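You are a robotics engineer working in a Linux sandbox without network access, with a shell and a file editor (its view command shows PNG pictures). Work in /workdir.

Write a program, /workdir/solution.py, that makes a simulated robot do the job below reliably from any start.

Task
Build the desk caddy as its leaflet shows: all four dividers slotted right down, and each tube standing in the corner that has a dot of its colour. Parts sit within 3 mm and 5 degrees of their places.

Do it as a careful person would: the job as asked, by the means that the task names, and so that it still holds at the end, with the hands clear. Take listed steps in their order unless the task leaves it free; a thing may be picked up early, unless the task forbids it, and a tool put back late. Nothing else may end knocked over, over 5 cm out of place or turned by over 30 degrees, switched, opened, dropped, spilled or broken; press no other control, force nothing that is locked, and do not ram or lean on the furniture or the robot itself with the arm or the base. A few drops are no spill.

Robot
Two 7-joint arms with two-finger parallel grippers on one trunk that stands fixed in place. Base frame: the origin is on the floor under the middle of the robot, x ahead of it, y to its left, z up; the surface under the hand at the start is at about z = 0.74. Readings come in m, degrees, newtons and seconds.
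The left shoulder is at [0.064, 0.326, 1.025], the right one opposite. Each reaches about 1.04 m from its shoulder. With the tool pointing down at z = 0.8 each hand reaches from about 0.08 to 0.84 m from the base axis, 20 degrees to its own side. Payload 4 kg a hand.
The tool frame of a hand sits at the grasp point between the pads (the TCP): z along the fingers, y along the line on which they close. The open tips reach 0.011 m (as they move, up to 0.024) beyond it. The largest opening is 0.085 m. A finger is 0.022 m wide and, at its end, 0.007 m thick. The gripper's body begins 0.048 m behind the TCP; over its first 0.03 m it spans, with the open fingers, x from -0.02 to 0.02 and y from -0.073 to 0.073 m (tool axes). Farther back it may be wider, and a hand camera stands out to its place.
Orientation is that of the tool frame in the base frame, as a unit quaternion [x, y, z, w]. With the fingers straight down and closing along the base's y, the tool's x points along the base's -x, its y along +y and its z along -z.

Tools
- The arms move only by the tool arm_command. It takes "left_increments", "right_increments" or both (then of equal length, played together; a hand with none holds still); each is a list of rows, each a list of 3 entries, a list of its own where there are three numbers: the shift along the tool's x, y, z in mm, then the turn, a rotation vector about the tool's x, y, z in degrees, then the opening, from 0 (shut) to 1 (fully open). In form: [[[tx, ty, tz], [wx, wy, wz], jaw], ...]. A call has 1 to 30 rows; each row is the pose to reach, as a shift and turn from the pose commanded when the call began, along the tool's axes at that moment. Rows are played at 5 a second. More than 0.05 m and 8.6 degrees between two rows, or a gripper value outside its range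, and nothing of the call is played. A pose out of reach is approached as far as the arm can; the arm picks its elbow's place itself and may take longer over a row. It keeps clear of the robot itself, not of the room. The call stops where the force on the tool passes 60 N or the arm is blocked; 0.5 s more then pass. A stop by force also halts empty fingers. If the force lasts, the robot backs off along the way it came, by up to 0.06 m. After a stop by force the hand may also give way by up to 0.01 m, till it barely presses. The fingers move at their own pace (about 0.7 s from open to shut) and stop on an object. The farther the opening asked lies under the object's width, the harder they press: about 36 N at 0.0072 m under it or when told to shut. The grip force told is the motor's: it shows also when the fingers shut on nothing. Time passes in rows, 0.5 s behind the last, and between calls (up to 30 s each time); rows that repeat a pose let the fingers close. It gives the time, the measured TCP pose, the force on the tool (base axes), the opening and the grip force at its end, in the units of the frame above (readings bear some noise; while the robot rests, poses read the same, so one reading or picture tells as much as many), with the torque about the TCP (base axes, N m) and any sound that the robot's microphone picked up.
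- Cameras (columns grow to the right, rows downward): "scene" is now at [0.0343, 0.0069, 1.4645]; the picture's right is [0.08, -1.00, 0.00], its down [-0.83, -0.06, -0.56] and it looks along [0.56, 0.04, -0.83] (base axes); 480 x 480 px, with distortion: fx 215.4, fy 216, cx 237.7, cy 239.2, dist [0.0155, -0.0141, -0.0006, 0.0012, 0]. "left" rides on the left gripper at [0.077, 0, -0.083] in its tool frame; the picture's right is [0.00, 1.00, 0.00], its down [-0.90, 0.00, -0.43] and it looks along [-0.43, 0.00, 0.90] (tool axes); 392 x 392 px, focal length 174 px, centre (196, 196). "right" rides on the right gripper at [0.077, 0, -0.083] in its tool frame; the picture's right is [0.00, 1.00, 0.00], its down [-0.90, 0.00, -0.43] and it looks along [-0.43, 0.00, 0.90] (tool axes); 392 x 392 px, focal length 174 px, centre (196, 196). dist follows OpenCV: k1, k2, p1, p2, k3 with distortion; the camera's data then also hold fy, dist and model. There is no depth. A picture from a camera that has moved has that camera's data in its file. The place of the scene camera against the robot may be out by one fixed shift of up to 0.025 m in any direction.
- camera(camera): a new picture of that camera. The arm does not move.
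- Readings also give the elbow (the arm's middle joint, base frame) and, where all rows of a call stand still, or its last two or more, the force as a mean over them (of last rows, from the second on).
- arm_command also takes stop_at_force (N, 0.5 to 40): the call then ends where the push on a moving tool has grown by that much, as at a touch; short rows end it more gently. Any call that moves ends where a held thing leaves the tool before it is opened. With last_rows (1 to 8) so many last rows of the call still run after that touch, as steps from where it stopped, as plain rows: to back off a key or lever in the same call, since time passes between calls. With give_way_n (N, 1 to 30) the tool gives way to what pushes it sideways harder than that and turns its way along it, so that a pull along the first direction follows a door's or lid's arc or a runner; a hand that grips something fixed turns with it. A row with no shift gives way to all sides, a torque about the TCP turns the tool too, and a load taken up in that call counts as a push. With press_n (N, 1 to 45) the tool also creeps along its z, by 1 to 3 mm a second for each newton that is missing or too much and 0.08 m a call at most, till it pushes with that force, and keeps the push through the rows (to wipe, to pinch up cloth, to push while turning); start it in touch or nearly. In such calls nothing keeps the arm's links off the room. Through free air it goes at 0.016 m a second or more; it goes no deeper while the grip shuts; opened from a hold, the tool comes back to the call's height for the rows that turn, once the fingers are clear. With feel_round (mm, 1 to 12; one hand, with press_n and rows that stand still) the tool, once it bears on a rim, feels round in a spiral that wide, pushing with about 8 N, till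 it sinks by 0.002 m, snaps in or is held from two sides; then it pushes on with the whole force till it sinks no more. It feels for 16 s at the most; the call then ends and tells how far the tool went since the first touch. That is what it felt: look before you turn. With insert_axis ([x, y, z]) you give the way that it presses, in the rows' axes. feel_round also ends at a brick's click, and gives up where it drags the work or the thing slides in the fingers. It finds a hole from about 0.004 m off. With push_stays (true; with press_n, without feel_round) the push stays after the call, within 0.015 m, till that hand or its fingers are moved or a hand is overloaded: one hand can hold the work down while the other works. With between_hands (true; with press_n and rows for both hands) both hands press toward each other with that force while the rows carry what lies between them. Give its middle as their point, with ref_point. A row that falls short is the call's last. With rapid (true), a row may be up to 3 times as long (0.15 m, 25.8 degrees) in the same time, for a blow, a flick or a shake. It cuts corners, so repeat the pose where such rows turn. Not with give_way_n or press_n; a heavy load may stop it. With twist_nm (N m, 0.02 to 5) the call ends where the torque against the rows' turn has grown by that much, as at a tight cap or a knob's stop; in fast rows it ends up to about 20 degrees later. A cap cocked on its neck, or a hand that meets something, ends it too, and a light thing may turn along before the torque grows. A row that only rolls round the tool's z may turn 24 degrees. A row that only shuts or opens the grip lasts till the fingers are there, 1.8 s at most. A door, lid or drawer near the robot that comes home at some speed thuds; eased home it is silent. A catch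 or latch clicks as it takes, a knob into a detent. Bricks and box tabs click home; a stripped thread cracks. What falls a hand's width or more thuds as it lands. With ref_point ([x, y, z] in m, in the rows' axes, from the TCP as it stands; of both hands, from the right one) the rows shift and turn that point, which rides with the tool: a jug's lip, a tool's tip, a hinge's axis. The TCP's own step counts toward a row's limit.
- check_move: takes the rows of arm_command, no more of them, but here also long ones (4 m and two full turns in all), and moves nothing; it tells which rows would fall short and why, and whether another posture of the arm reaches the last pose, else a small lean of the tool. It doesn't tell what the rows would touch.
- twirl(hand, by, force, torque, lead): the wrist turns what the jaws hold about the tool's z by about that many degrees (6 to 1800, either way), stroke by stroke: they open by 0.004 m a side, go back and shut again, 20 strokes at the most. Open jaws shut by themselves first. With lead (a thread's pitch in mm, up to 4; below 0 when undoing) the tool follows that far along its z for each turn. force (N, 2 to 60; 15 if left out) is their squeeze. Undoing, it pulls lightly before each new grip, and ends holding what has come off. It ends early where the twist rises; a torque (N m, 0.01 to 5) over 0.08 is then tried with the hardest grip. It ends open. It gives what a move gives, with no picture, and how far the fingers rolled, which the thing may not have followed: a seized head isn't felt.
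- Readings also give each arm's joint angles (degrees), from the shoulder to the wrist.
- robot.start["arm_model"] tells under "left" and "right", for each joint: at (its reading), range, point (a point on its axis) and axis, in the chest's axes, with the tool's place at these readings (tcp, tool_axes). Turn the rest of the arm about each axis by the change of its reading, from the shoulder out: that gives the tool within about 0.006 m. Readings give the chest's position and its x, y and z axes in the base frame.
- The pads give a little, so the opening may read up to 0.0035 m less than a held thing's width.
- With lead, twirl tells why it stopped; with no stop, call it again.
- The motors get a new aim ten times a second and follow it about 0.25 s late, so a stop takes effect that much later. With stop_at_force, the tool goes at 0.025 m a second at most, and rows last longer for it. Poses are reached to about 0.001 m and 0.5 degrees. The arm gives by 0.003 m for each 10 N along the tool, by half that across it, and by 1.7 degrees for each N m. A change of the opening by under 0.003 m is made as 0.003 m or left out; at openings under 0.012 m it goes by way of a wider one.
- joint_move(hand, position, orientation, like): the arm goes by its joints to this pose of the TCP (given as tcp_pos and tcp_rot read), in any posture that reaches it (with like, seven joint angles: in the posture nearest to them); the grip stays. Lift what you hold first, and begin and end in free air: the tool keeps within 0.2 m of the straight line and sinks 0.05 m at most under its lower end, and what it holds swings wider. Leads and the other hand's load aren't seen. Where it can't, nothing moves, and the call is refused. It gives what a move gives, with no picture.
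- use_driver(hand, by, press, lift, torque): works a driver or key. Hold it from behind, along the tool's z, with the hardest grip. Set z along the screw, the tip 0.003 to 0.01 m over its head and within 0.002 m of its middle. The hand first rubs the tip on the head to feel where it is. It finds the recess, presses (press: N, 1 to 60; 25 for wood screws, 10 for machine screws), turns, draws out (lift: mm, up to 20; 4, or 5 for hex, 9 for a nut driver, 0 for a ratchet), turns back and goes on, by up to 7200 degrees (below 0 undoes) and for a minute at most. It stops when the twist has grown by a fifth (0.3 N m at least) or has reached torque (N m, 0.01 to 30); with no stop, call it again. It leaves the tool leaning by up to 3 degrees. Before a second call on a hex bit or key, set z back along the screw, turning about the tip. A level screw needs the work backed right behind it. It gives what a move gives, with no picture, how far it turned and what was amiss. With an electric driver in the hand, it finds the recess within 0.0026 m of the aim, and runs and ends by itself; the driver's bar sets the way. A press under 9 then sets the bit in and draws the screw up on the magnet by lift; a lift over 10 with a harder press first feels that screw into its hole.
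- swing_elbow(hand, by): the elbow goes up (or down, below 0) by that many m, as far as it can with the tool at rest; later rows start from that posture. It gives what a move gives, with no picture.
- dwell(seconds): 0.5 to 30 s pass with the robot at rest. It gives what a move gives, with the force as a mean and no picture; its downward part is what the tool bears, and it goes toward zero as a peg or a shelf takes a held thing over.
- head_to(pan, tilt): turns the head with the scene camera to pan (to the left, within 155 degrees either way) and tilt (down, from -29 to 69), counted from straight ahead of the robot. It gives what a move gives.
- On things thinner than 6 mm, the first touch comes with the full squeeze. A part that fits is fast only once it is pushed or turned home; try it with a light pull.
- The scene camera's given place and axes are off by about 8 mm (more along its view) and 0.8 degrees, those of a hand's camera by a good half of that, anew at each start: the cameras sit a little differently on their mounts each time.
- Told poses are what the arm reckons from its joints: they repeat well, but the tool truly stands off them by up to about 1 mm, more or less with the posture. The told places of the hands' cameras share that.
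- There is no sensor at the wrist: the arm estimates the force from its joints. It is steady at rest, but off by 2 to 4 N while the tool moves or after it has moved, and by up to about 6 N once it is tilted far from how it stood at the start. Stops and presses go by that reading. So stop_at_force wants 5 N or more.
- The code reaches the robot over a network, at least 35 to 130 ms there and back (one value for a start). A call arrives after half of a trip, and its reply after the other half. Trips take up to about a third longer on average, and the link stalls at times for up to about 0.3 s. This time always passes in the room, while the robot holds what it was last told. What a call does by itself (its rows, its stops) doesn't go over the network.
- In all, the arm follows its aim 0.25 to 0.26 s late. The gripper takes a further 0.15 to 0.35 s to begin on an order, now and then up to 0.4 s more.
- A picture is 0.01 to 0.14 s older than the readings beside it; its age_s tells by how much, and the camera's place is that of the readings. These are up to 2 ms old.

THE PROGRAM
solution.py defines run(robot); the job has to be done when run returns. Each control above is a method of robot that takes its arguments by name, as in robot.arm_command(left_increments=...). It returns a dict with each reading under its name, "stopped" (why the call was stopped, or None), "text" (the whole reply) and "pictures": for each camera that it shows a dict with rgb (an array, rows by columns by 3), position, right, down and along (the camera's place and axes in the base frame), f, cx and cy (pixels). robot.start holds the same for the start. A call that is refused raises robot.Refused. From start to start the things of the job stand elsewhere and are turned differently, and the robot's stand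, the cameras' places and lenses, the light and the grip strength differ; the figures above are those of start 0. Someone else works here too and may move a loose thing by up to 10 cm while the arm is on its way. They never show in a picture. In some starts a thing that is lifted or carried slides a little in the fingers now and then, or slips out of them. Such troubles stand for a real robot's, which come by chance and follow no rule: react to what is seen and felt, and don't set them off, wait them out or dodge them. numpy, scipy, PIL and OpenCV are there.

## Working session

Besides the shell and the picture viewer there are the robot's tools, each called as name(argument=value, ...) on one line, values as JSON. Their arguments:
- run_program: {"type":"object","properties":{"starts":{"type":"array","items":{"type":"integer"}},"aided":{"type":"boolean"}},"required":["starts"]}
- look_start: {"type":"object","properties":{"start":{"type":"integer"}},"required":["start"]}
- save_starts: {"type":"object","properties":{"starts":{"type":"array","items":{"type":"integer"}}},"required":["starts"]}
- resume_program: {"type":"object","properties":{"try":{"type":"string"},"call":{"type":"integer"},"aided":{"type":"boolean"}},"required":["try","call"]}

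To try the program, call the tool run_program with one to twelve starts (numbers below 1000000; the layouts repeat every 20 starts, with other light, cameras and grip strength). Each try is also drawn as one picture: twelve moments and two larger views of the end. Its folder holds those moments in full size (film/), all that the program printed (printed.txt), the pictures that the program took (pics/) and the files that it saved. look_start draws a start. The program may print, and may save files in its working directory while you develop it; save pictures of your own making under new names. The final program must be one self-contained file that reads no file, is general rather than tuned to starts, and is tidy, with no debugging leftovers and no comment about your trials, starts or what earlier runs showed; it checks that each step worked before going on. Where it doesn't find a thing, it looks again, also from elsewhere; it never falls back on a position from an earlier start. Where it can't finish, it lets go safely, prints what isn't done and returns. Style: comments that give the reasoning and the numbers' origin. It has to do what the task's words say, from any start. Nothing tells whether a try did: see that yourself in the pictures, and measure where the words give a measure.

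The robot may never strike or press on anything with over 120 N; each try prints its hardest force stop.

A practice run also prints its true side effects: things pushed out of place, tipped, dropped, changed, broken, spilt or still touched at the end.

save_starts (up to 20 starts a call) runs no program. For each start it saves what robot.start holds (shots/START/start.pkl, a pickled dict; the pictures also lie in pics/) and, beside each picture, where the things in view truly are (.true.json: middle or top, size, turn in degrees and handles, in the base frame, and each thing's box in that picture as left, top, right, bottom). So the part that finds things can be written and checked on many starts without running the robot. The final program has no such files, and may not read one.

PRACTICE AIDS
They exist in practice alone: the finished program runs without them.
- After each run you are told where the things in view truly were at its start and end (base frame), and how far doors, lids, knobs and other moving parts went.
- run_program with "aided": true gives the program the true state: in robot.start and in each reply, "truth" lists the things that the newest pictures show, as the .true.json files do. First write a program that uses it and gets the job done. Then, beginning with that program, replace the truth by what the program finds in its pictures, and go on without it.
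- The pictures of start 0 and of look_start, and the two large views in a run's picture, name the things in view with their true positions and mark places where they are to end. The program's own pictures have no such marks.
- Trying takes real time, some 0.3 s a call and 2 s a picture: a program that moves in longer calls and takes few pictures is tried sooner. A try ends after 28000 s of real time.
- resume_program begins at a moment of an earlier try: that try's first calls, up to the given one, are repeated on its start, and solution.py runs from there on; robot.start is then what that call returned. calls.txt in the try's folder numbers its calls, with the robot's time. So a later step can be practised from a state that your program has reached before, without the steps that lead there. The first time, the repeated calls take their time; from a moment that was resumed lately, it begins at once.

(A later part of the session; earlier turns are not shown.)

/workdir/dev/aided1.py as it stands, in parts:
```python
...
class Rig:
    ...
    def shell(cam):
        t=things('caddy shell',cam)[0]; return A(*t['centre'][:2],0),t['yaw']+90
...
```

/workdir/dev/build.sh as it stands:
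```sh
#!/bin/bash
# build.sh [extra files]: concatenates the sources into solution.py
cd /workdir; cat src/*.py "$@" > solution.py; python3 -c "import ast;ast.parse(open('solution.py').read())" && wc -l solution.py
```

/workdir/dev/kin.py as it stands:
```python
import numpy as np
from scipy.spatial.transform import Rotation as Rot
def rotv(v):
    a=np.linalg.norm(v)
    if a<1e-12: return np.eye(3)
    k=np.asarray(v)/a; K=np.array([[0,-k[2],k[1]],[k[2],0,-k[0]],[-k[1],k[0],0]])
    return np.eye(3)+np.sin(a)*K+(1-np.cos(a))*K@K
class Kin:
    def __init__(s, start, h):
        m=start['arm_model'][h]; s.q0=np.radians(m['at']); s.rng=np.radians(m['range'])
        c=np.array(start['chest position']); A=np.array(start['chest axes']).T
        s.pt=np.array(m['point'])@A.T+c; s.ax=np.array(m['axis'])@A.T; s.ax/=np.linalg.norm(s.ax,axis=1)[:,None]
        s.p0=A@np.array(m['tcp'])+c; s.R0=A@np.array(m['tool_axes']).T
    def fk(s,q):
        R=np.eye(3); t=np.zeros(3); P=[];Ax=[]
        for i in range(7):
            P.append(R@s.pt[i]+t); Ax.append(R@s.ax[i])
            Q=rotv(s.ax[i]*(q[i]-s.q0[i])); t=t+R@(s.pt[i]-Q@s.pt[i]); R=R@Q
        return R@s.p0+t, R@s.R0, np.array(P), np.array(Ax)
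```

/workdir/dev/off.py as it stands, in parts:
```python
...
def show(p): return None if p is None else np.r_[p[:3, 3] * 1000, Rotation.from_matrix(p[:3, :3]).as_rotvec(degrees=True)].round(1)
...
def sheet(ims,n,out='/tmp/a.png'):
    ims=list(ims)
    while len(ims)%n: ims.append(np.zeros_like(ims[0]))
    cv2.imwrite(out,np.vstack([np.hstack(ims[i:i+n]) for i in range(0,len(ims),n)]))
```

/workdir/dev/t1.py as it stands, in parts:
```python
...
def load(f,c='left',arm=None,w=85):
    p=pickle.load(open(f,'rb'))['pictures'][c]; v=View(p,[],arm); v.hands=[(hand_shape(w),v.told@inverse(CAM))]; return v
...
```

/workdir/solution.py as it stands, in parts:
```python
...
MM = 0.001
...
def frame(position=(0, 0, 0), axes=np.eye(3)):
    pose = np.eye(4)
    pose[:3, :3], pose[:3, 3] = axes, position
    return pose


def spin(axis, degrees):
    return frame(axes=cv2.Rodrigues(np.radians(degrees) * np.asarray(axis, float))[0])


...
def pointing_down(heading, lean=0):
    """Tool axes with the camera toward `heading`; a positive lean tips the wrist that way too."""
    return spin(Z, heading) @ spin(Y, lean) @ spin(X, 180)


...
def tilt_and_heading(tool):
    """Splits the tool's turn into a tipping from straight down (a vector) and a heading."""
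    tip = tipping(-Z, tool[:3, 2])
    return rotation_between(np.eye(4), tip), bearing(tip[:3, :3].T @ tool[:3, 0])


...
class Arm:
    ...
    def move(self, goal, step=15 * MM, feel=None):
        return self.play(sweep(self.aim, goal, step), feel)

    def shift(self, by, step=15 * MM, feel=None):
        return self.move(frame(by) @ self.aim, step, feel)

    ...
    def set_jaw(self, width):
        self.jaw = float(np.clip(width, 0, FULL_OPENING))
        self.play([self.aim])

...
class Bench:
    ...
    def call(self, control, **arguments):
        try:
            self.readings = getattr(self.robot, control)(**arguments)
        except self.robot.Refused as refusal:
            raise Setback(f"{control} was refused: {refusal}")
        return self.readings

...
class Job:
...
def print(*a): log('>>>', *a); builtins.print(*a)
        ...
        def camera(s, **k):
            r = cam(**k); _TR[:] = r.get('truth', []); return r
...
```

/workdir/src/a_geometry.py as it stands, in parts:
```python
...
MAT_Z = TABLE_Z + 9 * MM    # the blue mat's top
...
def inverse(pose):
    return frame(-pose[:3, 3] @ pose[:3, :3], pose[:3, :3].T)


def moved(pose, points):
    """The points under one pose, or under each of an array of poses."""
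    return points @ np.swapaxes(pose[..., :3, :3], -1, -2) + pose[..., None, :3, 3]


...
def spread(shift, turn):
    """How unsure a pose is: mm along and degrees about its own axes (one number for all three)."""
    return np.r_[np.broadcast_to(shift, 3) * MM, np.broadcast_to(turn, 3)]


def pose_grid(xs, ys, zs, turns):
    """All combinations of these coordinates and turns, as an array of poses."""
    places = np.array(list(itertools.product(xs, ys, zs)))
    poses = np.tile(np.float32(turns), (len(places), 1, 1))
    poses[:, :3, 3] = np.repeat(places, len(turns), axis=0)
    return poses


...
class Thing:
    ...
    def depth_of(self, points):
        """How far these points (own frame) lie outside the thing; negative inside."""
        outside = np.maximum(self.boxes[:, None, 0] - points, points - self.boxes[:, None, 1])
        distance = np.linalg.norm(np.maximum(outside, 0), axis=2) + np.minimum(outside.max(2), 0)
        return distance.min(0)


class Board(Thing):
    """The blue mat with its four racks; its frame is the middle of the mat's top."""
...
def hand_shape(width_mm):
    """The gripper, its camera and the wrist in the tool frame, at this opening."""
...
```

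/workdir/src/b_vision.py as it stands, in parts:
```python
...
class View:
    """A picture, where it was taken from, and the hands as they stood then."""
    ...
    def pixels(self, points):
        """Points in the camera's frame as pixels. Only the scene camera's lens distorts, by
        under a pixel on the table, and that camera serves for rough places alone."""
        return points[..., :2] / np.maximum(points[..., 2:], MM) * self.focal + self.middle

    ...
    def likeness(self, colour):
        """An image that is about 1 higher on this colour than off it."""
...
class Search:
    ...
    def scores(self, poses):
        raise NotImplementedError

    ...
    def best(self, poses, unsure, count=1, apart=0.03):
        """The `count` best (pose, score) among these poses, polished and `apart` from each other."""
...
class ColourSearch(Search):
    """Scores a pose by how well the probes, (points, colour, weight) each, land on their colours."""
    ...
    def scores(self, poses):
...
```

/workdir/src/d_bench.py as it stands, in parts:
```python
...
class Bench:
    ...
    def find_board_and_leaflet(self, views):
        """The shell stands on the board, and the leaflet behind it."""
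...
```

View /tmp/a.png

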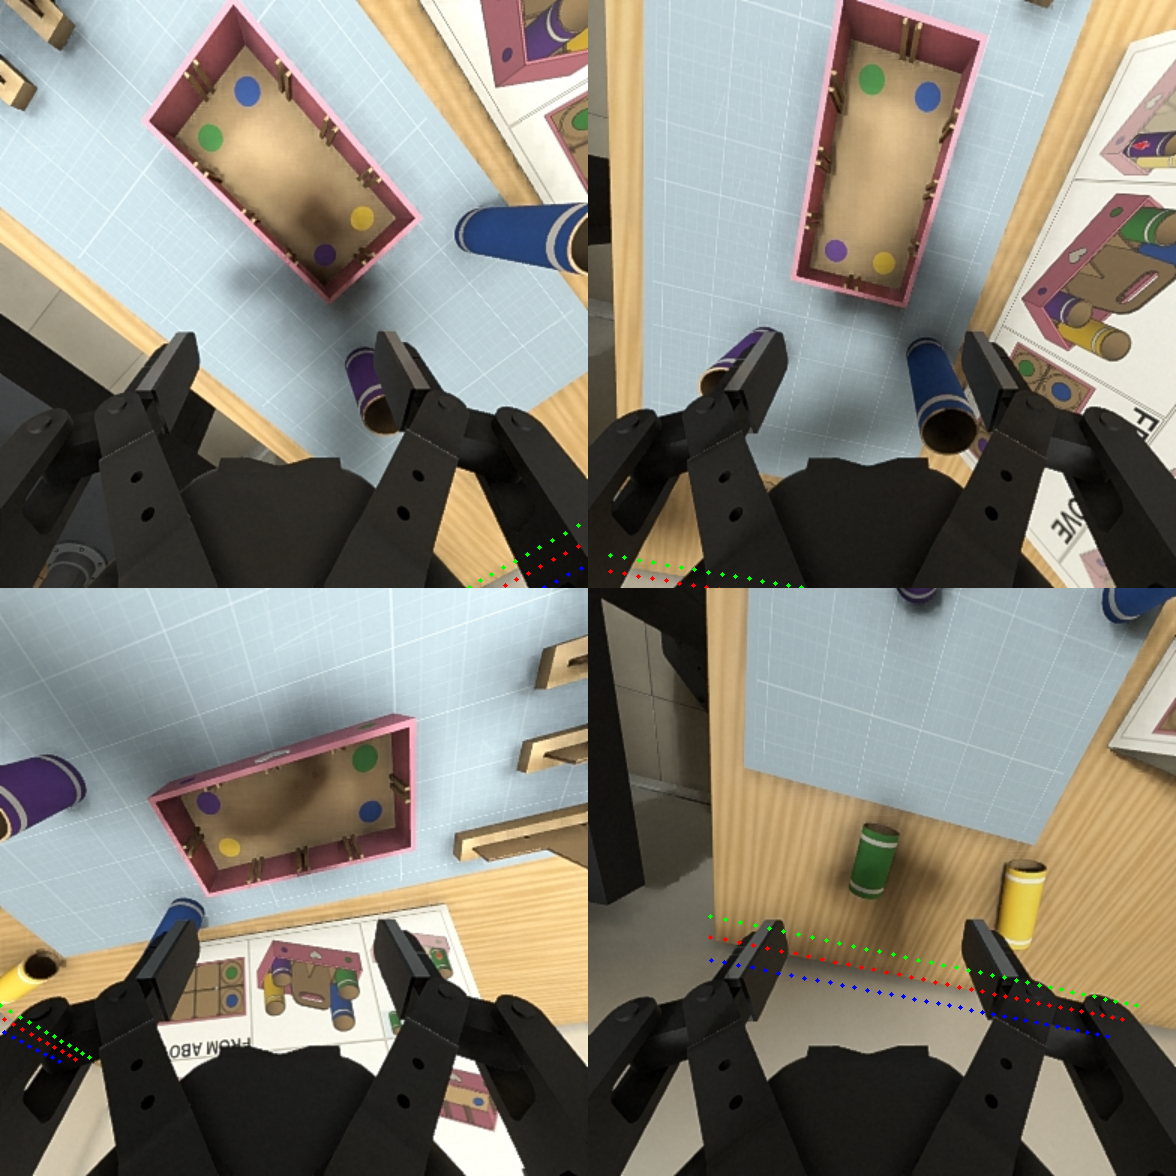

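```bash
cd /workdir && cp solution.py /tmp/keep.py && cat > dev/x_wall.py <<'E'

def run(robot):
    np.set_printoptions(precision=3, suppress=True, linewidth=200)
    b = Bench(robot); a = b.arms[1]
    def say(t):
        r = b.readings; print(t, r['right_tcp_pos'], np.round(tilt_and_heading(a.pose)[0]), round(tilt_and_heading(a.pose)[1]), np.round(r['right_joint angles']), r['right_elbow'], r['right_ft_force'], r['stopped'])
    say('start')
    b.call('head_to', pan=-50, tilt=40); robot.camera(camera='scene')
    def tr(f):
        try: f()
        except Setback as e: print('  ', e)
    tr(lambda: a.shift(0.03 * Y)); say('in')
    tr(lambda: a.shift(-0.07 * Y, 3 * MM, feel=6)); say('touch')
    robot.camera(camera='scene')
    tr(lambda: a.move(frame((0.5, -0.2, 0.98)) @ pointing_down(0))); say('in')
    tr(lambda: a.move(frame((0.5, -0.38, 0.98)) @ spin(X, -60) @ pointing_down(0))); say('tilted')
    tr(lambda: a.set_jaw(0))
    tr(lambda: a.shift(-0.14 * Y, 3 * MM, feel=6)); say('tip touch')
    robot.camera(camera='scene')
    tr(lambda: a.shift(0.1 * Y))
E
dev/build.sh dev/x_wall.py
```

```text
1958 solution.py
```

resume_program(try="016_start2", call=60)

```text
start 2: the program ran to its end; ended at 115 s after 11 calls; force stops 0; side effects: none; picture: runs/017_start2/film.png
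truly, at the start (base frame, m): short divider middle [0.562, 0.404, 0.769], turned -90.0 degrees; short divider middle [0.502, 0.404, 0.769], turned -90.0 degrees; short divider middle [0.442, 0.404, 0.769], turned -90.0 degrees; long handle divider middle [0.635, 0.404, 0.805], turned -90.0 degrees; blue paper tube middle [0.647, -0.017, 0.804], turned -123.0 degrees; yellow paper tube middle [0.696, -0.312, 0.76], turned 19.0 degrees; green paper tube middle [0.499, -0.3, 0.76], turned 0.0 degrees; purple paper tube middle [0.474, -0.049, 0.789], turned 110.0 degrees; caddy shell middle [0.552, 0.144, 0.772], turned -90.0 degrees; desk caddy project board middle [0.512, 0.144, 0.752], turned -90.0 degrees; desk caddy leaflet middle [0.812, 0.084, 0.873], turned -93.0 degrees; cardboard base middle [0.781, 0.6, 0.745], turned 89.0 degrees
truly, at the end (base frame, m): short divider middle [0.562, 0.404, 0.769], turned -90.0 degrees; short divider middle [0.502, 0.404, 0.769], turned -90.0 degrees; short divider middle [0.442, 0.404, 0.769], turned -90.0 degrees; long handle divider middle [0.635, 0.404, 0.805], turned -90.0 degrees; blue paper tube middle [0.647, -0.017, 0.804], turned -123.0 degrees; yellow paper tube middle [0.696, -0.312, 0.76], turned 19.0 degrees; green paper tube middle [0.499, -0.3, 0.76], turned 0.0 degrees; purple paper tube middle [0.474, -0.049, 0.789], turned 110.0 degrees; desk caddy project board middle [0.512, 0.144, 0.752], turned -90.0 degrees; caddy shell middle [0.552, 0.144, 0.772], turned -90.0 degrees
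start [0.4203, -0.3905, 0.9623] [9. 2. 0.] 106 [-26.  17. -11. 104.  -6.  64. 123.] [0.168, -0.3871, 1.428] [0.0, -1.2, -1.1] stopped in row 4 (right hand): the arm was blocked; the commanded pose is now the measured one
in [0.4203, -0.3605, 0.9617] [9. 2. 0.] 106 [-22.  16. -12. 105.  -6.  63. 118.] [0.1658, -0.379, 1.4289] [1.4, -0.4, -0.8] None
touch [0.4171, -0.3892, 0.9628] [9. 3. 0.] 108 [-26.  17. -12. 104.  -5.  65. 125.] [0.168, -0.3891, 1.4269] [0.8, -0.5, -2.9] stopped in row 18 (right hand): the arm was blocked (forearm on something outside); the commanded pose is now the measured one
in [0.5016, -0.202, 0.9794] [0. 0. 0.] 0 [ 19.  24.   5.  89.  -2.  68. -14.] [0.2231, -0.28, 1.4101] [0.8, 0.0, -1.6] None
tilted [0.5007, -0.3814, 0.9798] [-60.  -0.   0.] 0 [ 40.  40.  21.  96.  43.  77. -42.] [0.2731, -0.1619, 1.3459] [0.0, 1.4, -0.4] None
tip touch [0.5002, -0.4681, 0.9788] [-60.  -0.   0.] 0 [ 32.  37.  24. 102.  49.  68. -40.] [0.28, -0.1982, 1.3579] [0.4, 1.5, -1.6] stopped in row 30 (right hand): the force on the tool changed by as much as was asked; the commanded pose now lies on the row's line, as far along as the tool got
```

```bash
cd /workdir && cat > /tmp/w.py <<'E'
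exec(open('dev/off.py').read())
import re
for run in ('016_start2','016_start5','016_start7','016_start11'):
    V=[]
    for f in sorted(glob.glob(f'runs/{run}/pics/0[01]*.png'))[3:6]:
        j=json.load(open(f[:-4]+'.json')); j['rgb']=cv2.imread(f)[...,::-1]
        H=[(hand_shape(85),frame((0.47,0.335*s,1.02))@pointing_down(0)) for s in (1,-1)]
        V.append(View(j,H))
    class R: start=pickle.load(open('shots/2/start.pkl','rb'))
    b=Bench(R)
    poses = pose_grid(np.arange(0.25, 0.85, 0.012), np.arange(-0.5, 0.5, 0.012), [MAT_Z],[spin(Z, yaw) for yaw in range(-90, 90, 12)])
    b.shell.pose,sc=ColourSearch(b.shell.probes, V[:1], []).best(poses, spread((6, 6, 0), (0, 0, 5)))[0]
    b.find_board_and_leaflet(V)
    print(run,show(b.shell.pose),sc,show(b.board.pose),show(b.leaflet.pose))
E
python3 /tmp/w.py
```

```text
016_start2 [585.9 148.3 749.    0.    0.    0.8] 0.5564971884091696 [ 513.6  -76.7  749.    -0.    -0.  -180. ] [758.8  93.4 740.    0.4  20.   -2. ]
016_start5 [511.1  88.2 749.    0.    0.    0.9] 0.5889604826768239 [462.   98.4 749.    0.    0.   -0.1] [714.   89.3 740.   -1.3  20.    7.6]
016_start7 [502.  -46.2 749.    0.    0.    0.8] 0.6097556730111441 [457.8 -55.5 749.    0.    0.   -0.1] [703.5 -25.  740.    0.2  20.   -1.2]
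016_start11 [679.9 147.1 749.    0.    0.   -0.4] 0.5645680546760559 [ 632.3  -29.9  749.    -0.    -0.  -179.1] [872.2  77.  740.    1.4  20.   -7.9]
```

```bash
cd /workdir && cat > /tmp/w.py <<'E'
exec(open('dev/off.py').read())
ims=[]
for run,T in (('016_start2',(0.512,0.144)),('016_start11',(0.612,0.144))):
    V=[]
    for f in sorted(glob.glob(f'runs/{run}/pics/0[01]*.png'))[3:6]:
        j=json.load(open(f[:-4]+'.json')); j['rgb']=cv2.imread(f)[...,::-1]
        H=[(hand_shape(85),frame((0.47,0.335*s,1.02))@pointing_down(0)) for s in (1,-1)]
        V.append(View(j,H))
    B=Board()
    for pose in (frame((*T,MAT_Z)),frame((T[0],T[1]-0.2,MAT_Z))@spin(Z,180)):
        print([[round(float(ColourSearch([p],[v],[]).scores(pose[None])[0]),2) for v in V] for p in B.probes])
    for v in V:
        im=cv2.resize(v.rgb.astype(np.uint8)[...,::-1],(400,400))
        for pts,c,w in B.probes:
            for p in v.pixels(moved(inverse(v.pose)@frame((*T,MAT_Z)),pts)): cv2.circle(im,tuple(int(x) for x in np.clip(p*400/v.size[0],-999,999)),1,(0,0,255),-1)
        ims.append(im)
    for v in V: ims.append(cv2.resize(np.uint8(255*np.dstack([v.likeness('grey'),0*v.likeness('grey'),v.likeness('card')])),(400,400)))
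sheet(ims[:9],3)
E
python3 /tmp/w.py
```

```text
[[0.34, 0.57, 0.44], [0.29, 0.36, 0.41], [0.0, 0.53, 0.0]]
[[0.24, 0.48, 0.23], [0.37, 0.25, 0.52], [0.57, 0.0, 0.53]]
[[0.3, 0.43, 0.35], [0.35, 0.43, 0.16], [0.11, 0.6, 0.0]]
[[0.22, 0.37, 0.17], [0.4, 0.23, 0.27], [0.67, 0.0, 0.64]]
```

View /tmp/a.png

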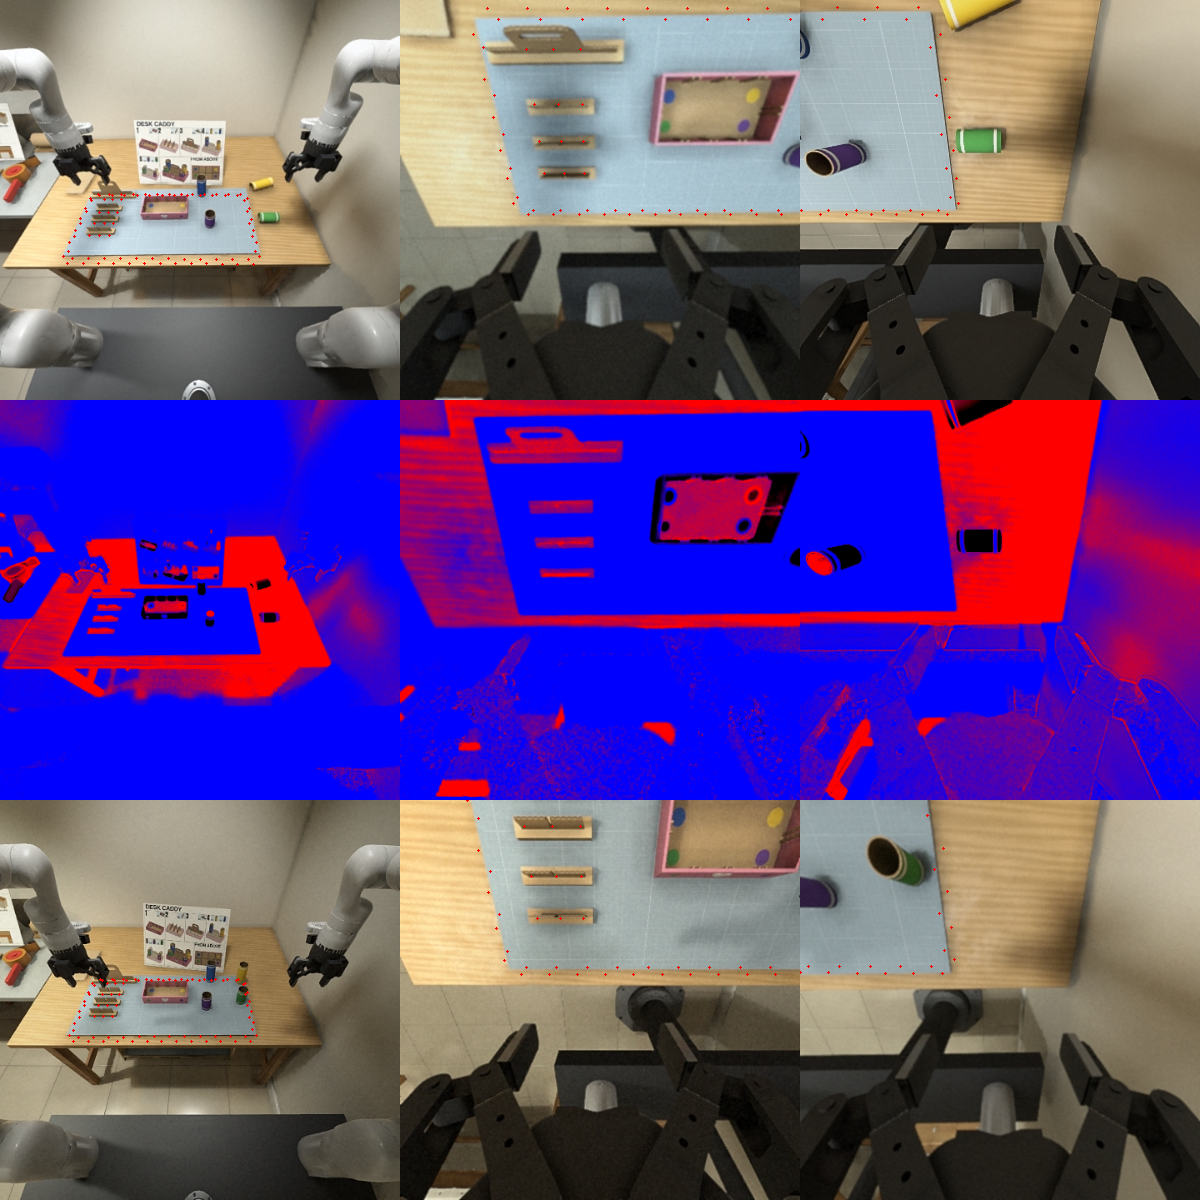

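```bash
cd /workdir && cat > /tmp/k.py <<'E'
exec(open('dev/off.py').read()); exec(open('dev/kin.py').read())
s=pickle.load(open('shots/2/start.pkl','rb')); K=[Kin(s,'left'),Kin(s,'right')]
for name,qs in (('11',([26,58,-9,59,16,34,-13],[38,29,14,88,-5,53,-16])),('5',([40,35,14,64,-8,82,-73],[64,25,-3,91,35,57,-84])),('7 hit',([21,26,-16,109,-24,26,60],[84,30,25,94,18,70,-110]))):
    L=[];H=[]
    for k,q in zip(K,qs):
        p,R,P,A=k.fk(np.radians(q)); L.append(np.r_[np.linspace(P[1],P[3],10),np.linspace(P[3],P[5],10),np.linspace(P[5],p-0.16*R[:,2],10),[p+R@(0.05,0,-0.14)]]); H.append(frame(p,R))
    D=np.linalg.norm(L[0][:,None]-L[1],axis=2); h=hand_shape(85)
    print(name,D.min().round(3),np.unravel_index(D.argmin(),D.shape),D[:30,:30].min().round(3),np.unravel_index(D[:30,:30].argmin(),(30,30)),'box',h.depth_of(moved(inverse(H[0])@H[1],h.skin)).min().round(3),[x[:3,3] for x in H])
E
python3 /tmp/k.py; grep -n "304\.\|303\.\|302\.\|301\.\|30[0-9]\." runs/016_start7/calls.txt | head; cat runs/016_start7/printed.txt
```

```text
11 0.106 (np.int64(21), np.int64(30)) 0.142 (np.int64(19), np.int64(29)) box -0.005 [array([ 0.75, -0.06,  0.84]), array([ 0.54, -0.08,  0.95])]
5 0.123 (np.int64(8), np.int64(19)) 0.123 (np.int64(8), np.int64(19)) box 0.013 [array([0.52, 0.03, 1.01]), array([0.4 , 0.09, 1.  ])]
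7 hit 0.098 (np.int64(27), np.int64(30)) 0.122 (np.int64(26), np.int64(29)) box -0.015 [array([ 0.44, -0.03,  0.91]), array([ 0.34, -0.01,  0.96])]
203:203 300.9 s arm_command
204:204 301.9 s dwell
205:205 302.0 s camera
206:206 303.6 s arm_command
207:207 306.0 s arm_command
208:208 307.7 s arm_command
209:209 309.0 s arm_command
Setback: the right hand was held up: out of reach
Setback: the purple tube isn't where it was
The caddy is built.
```

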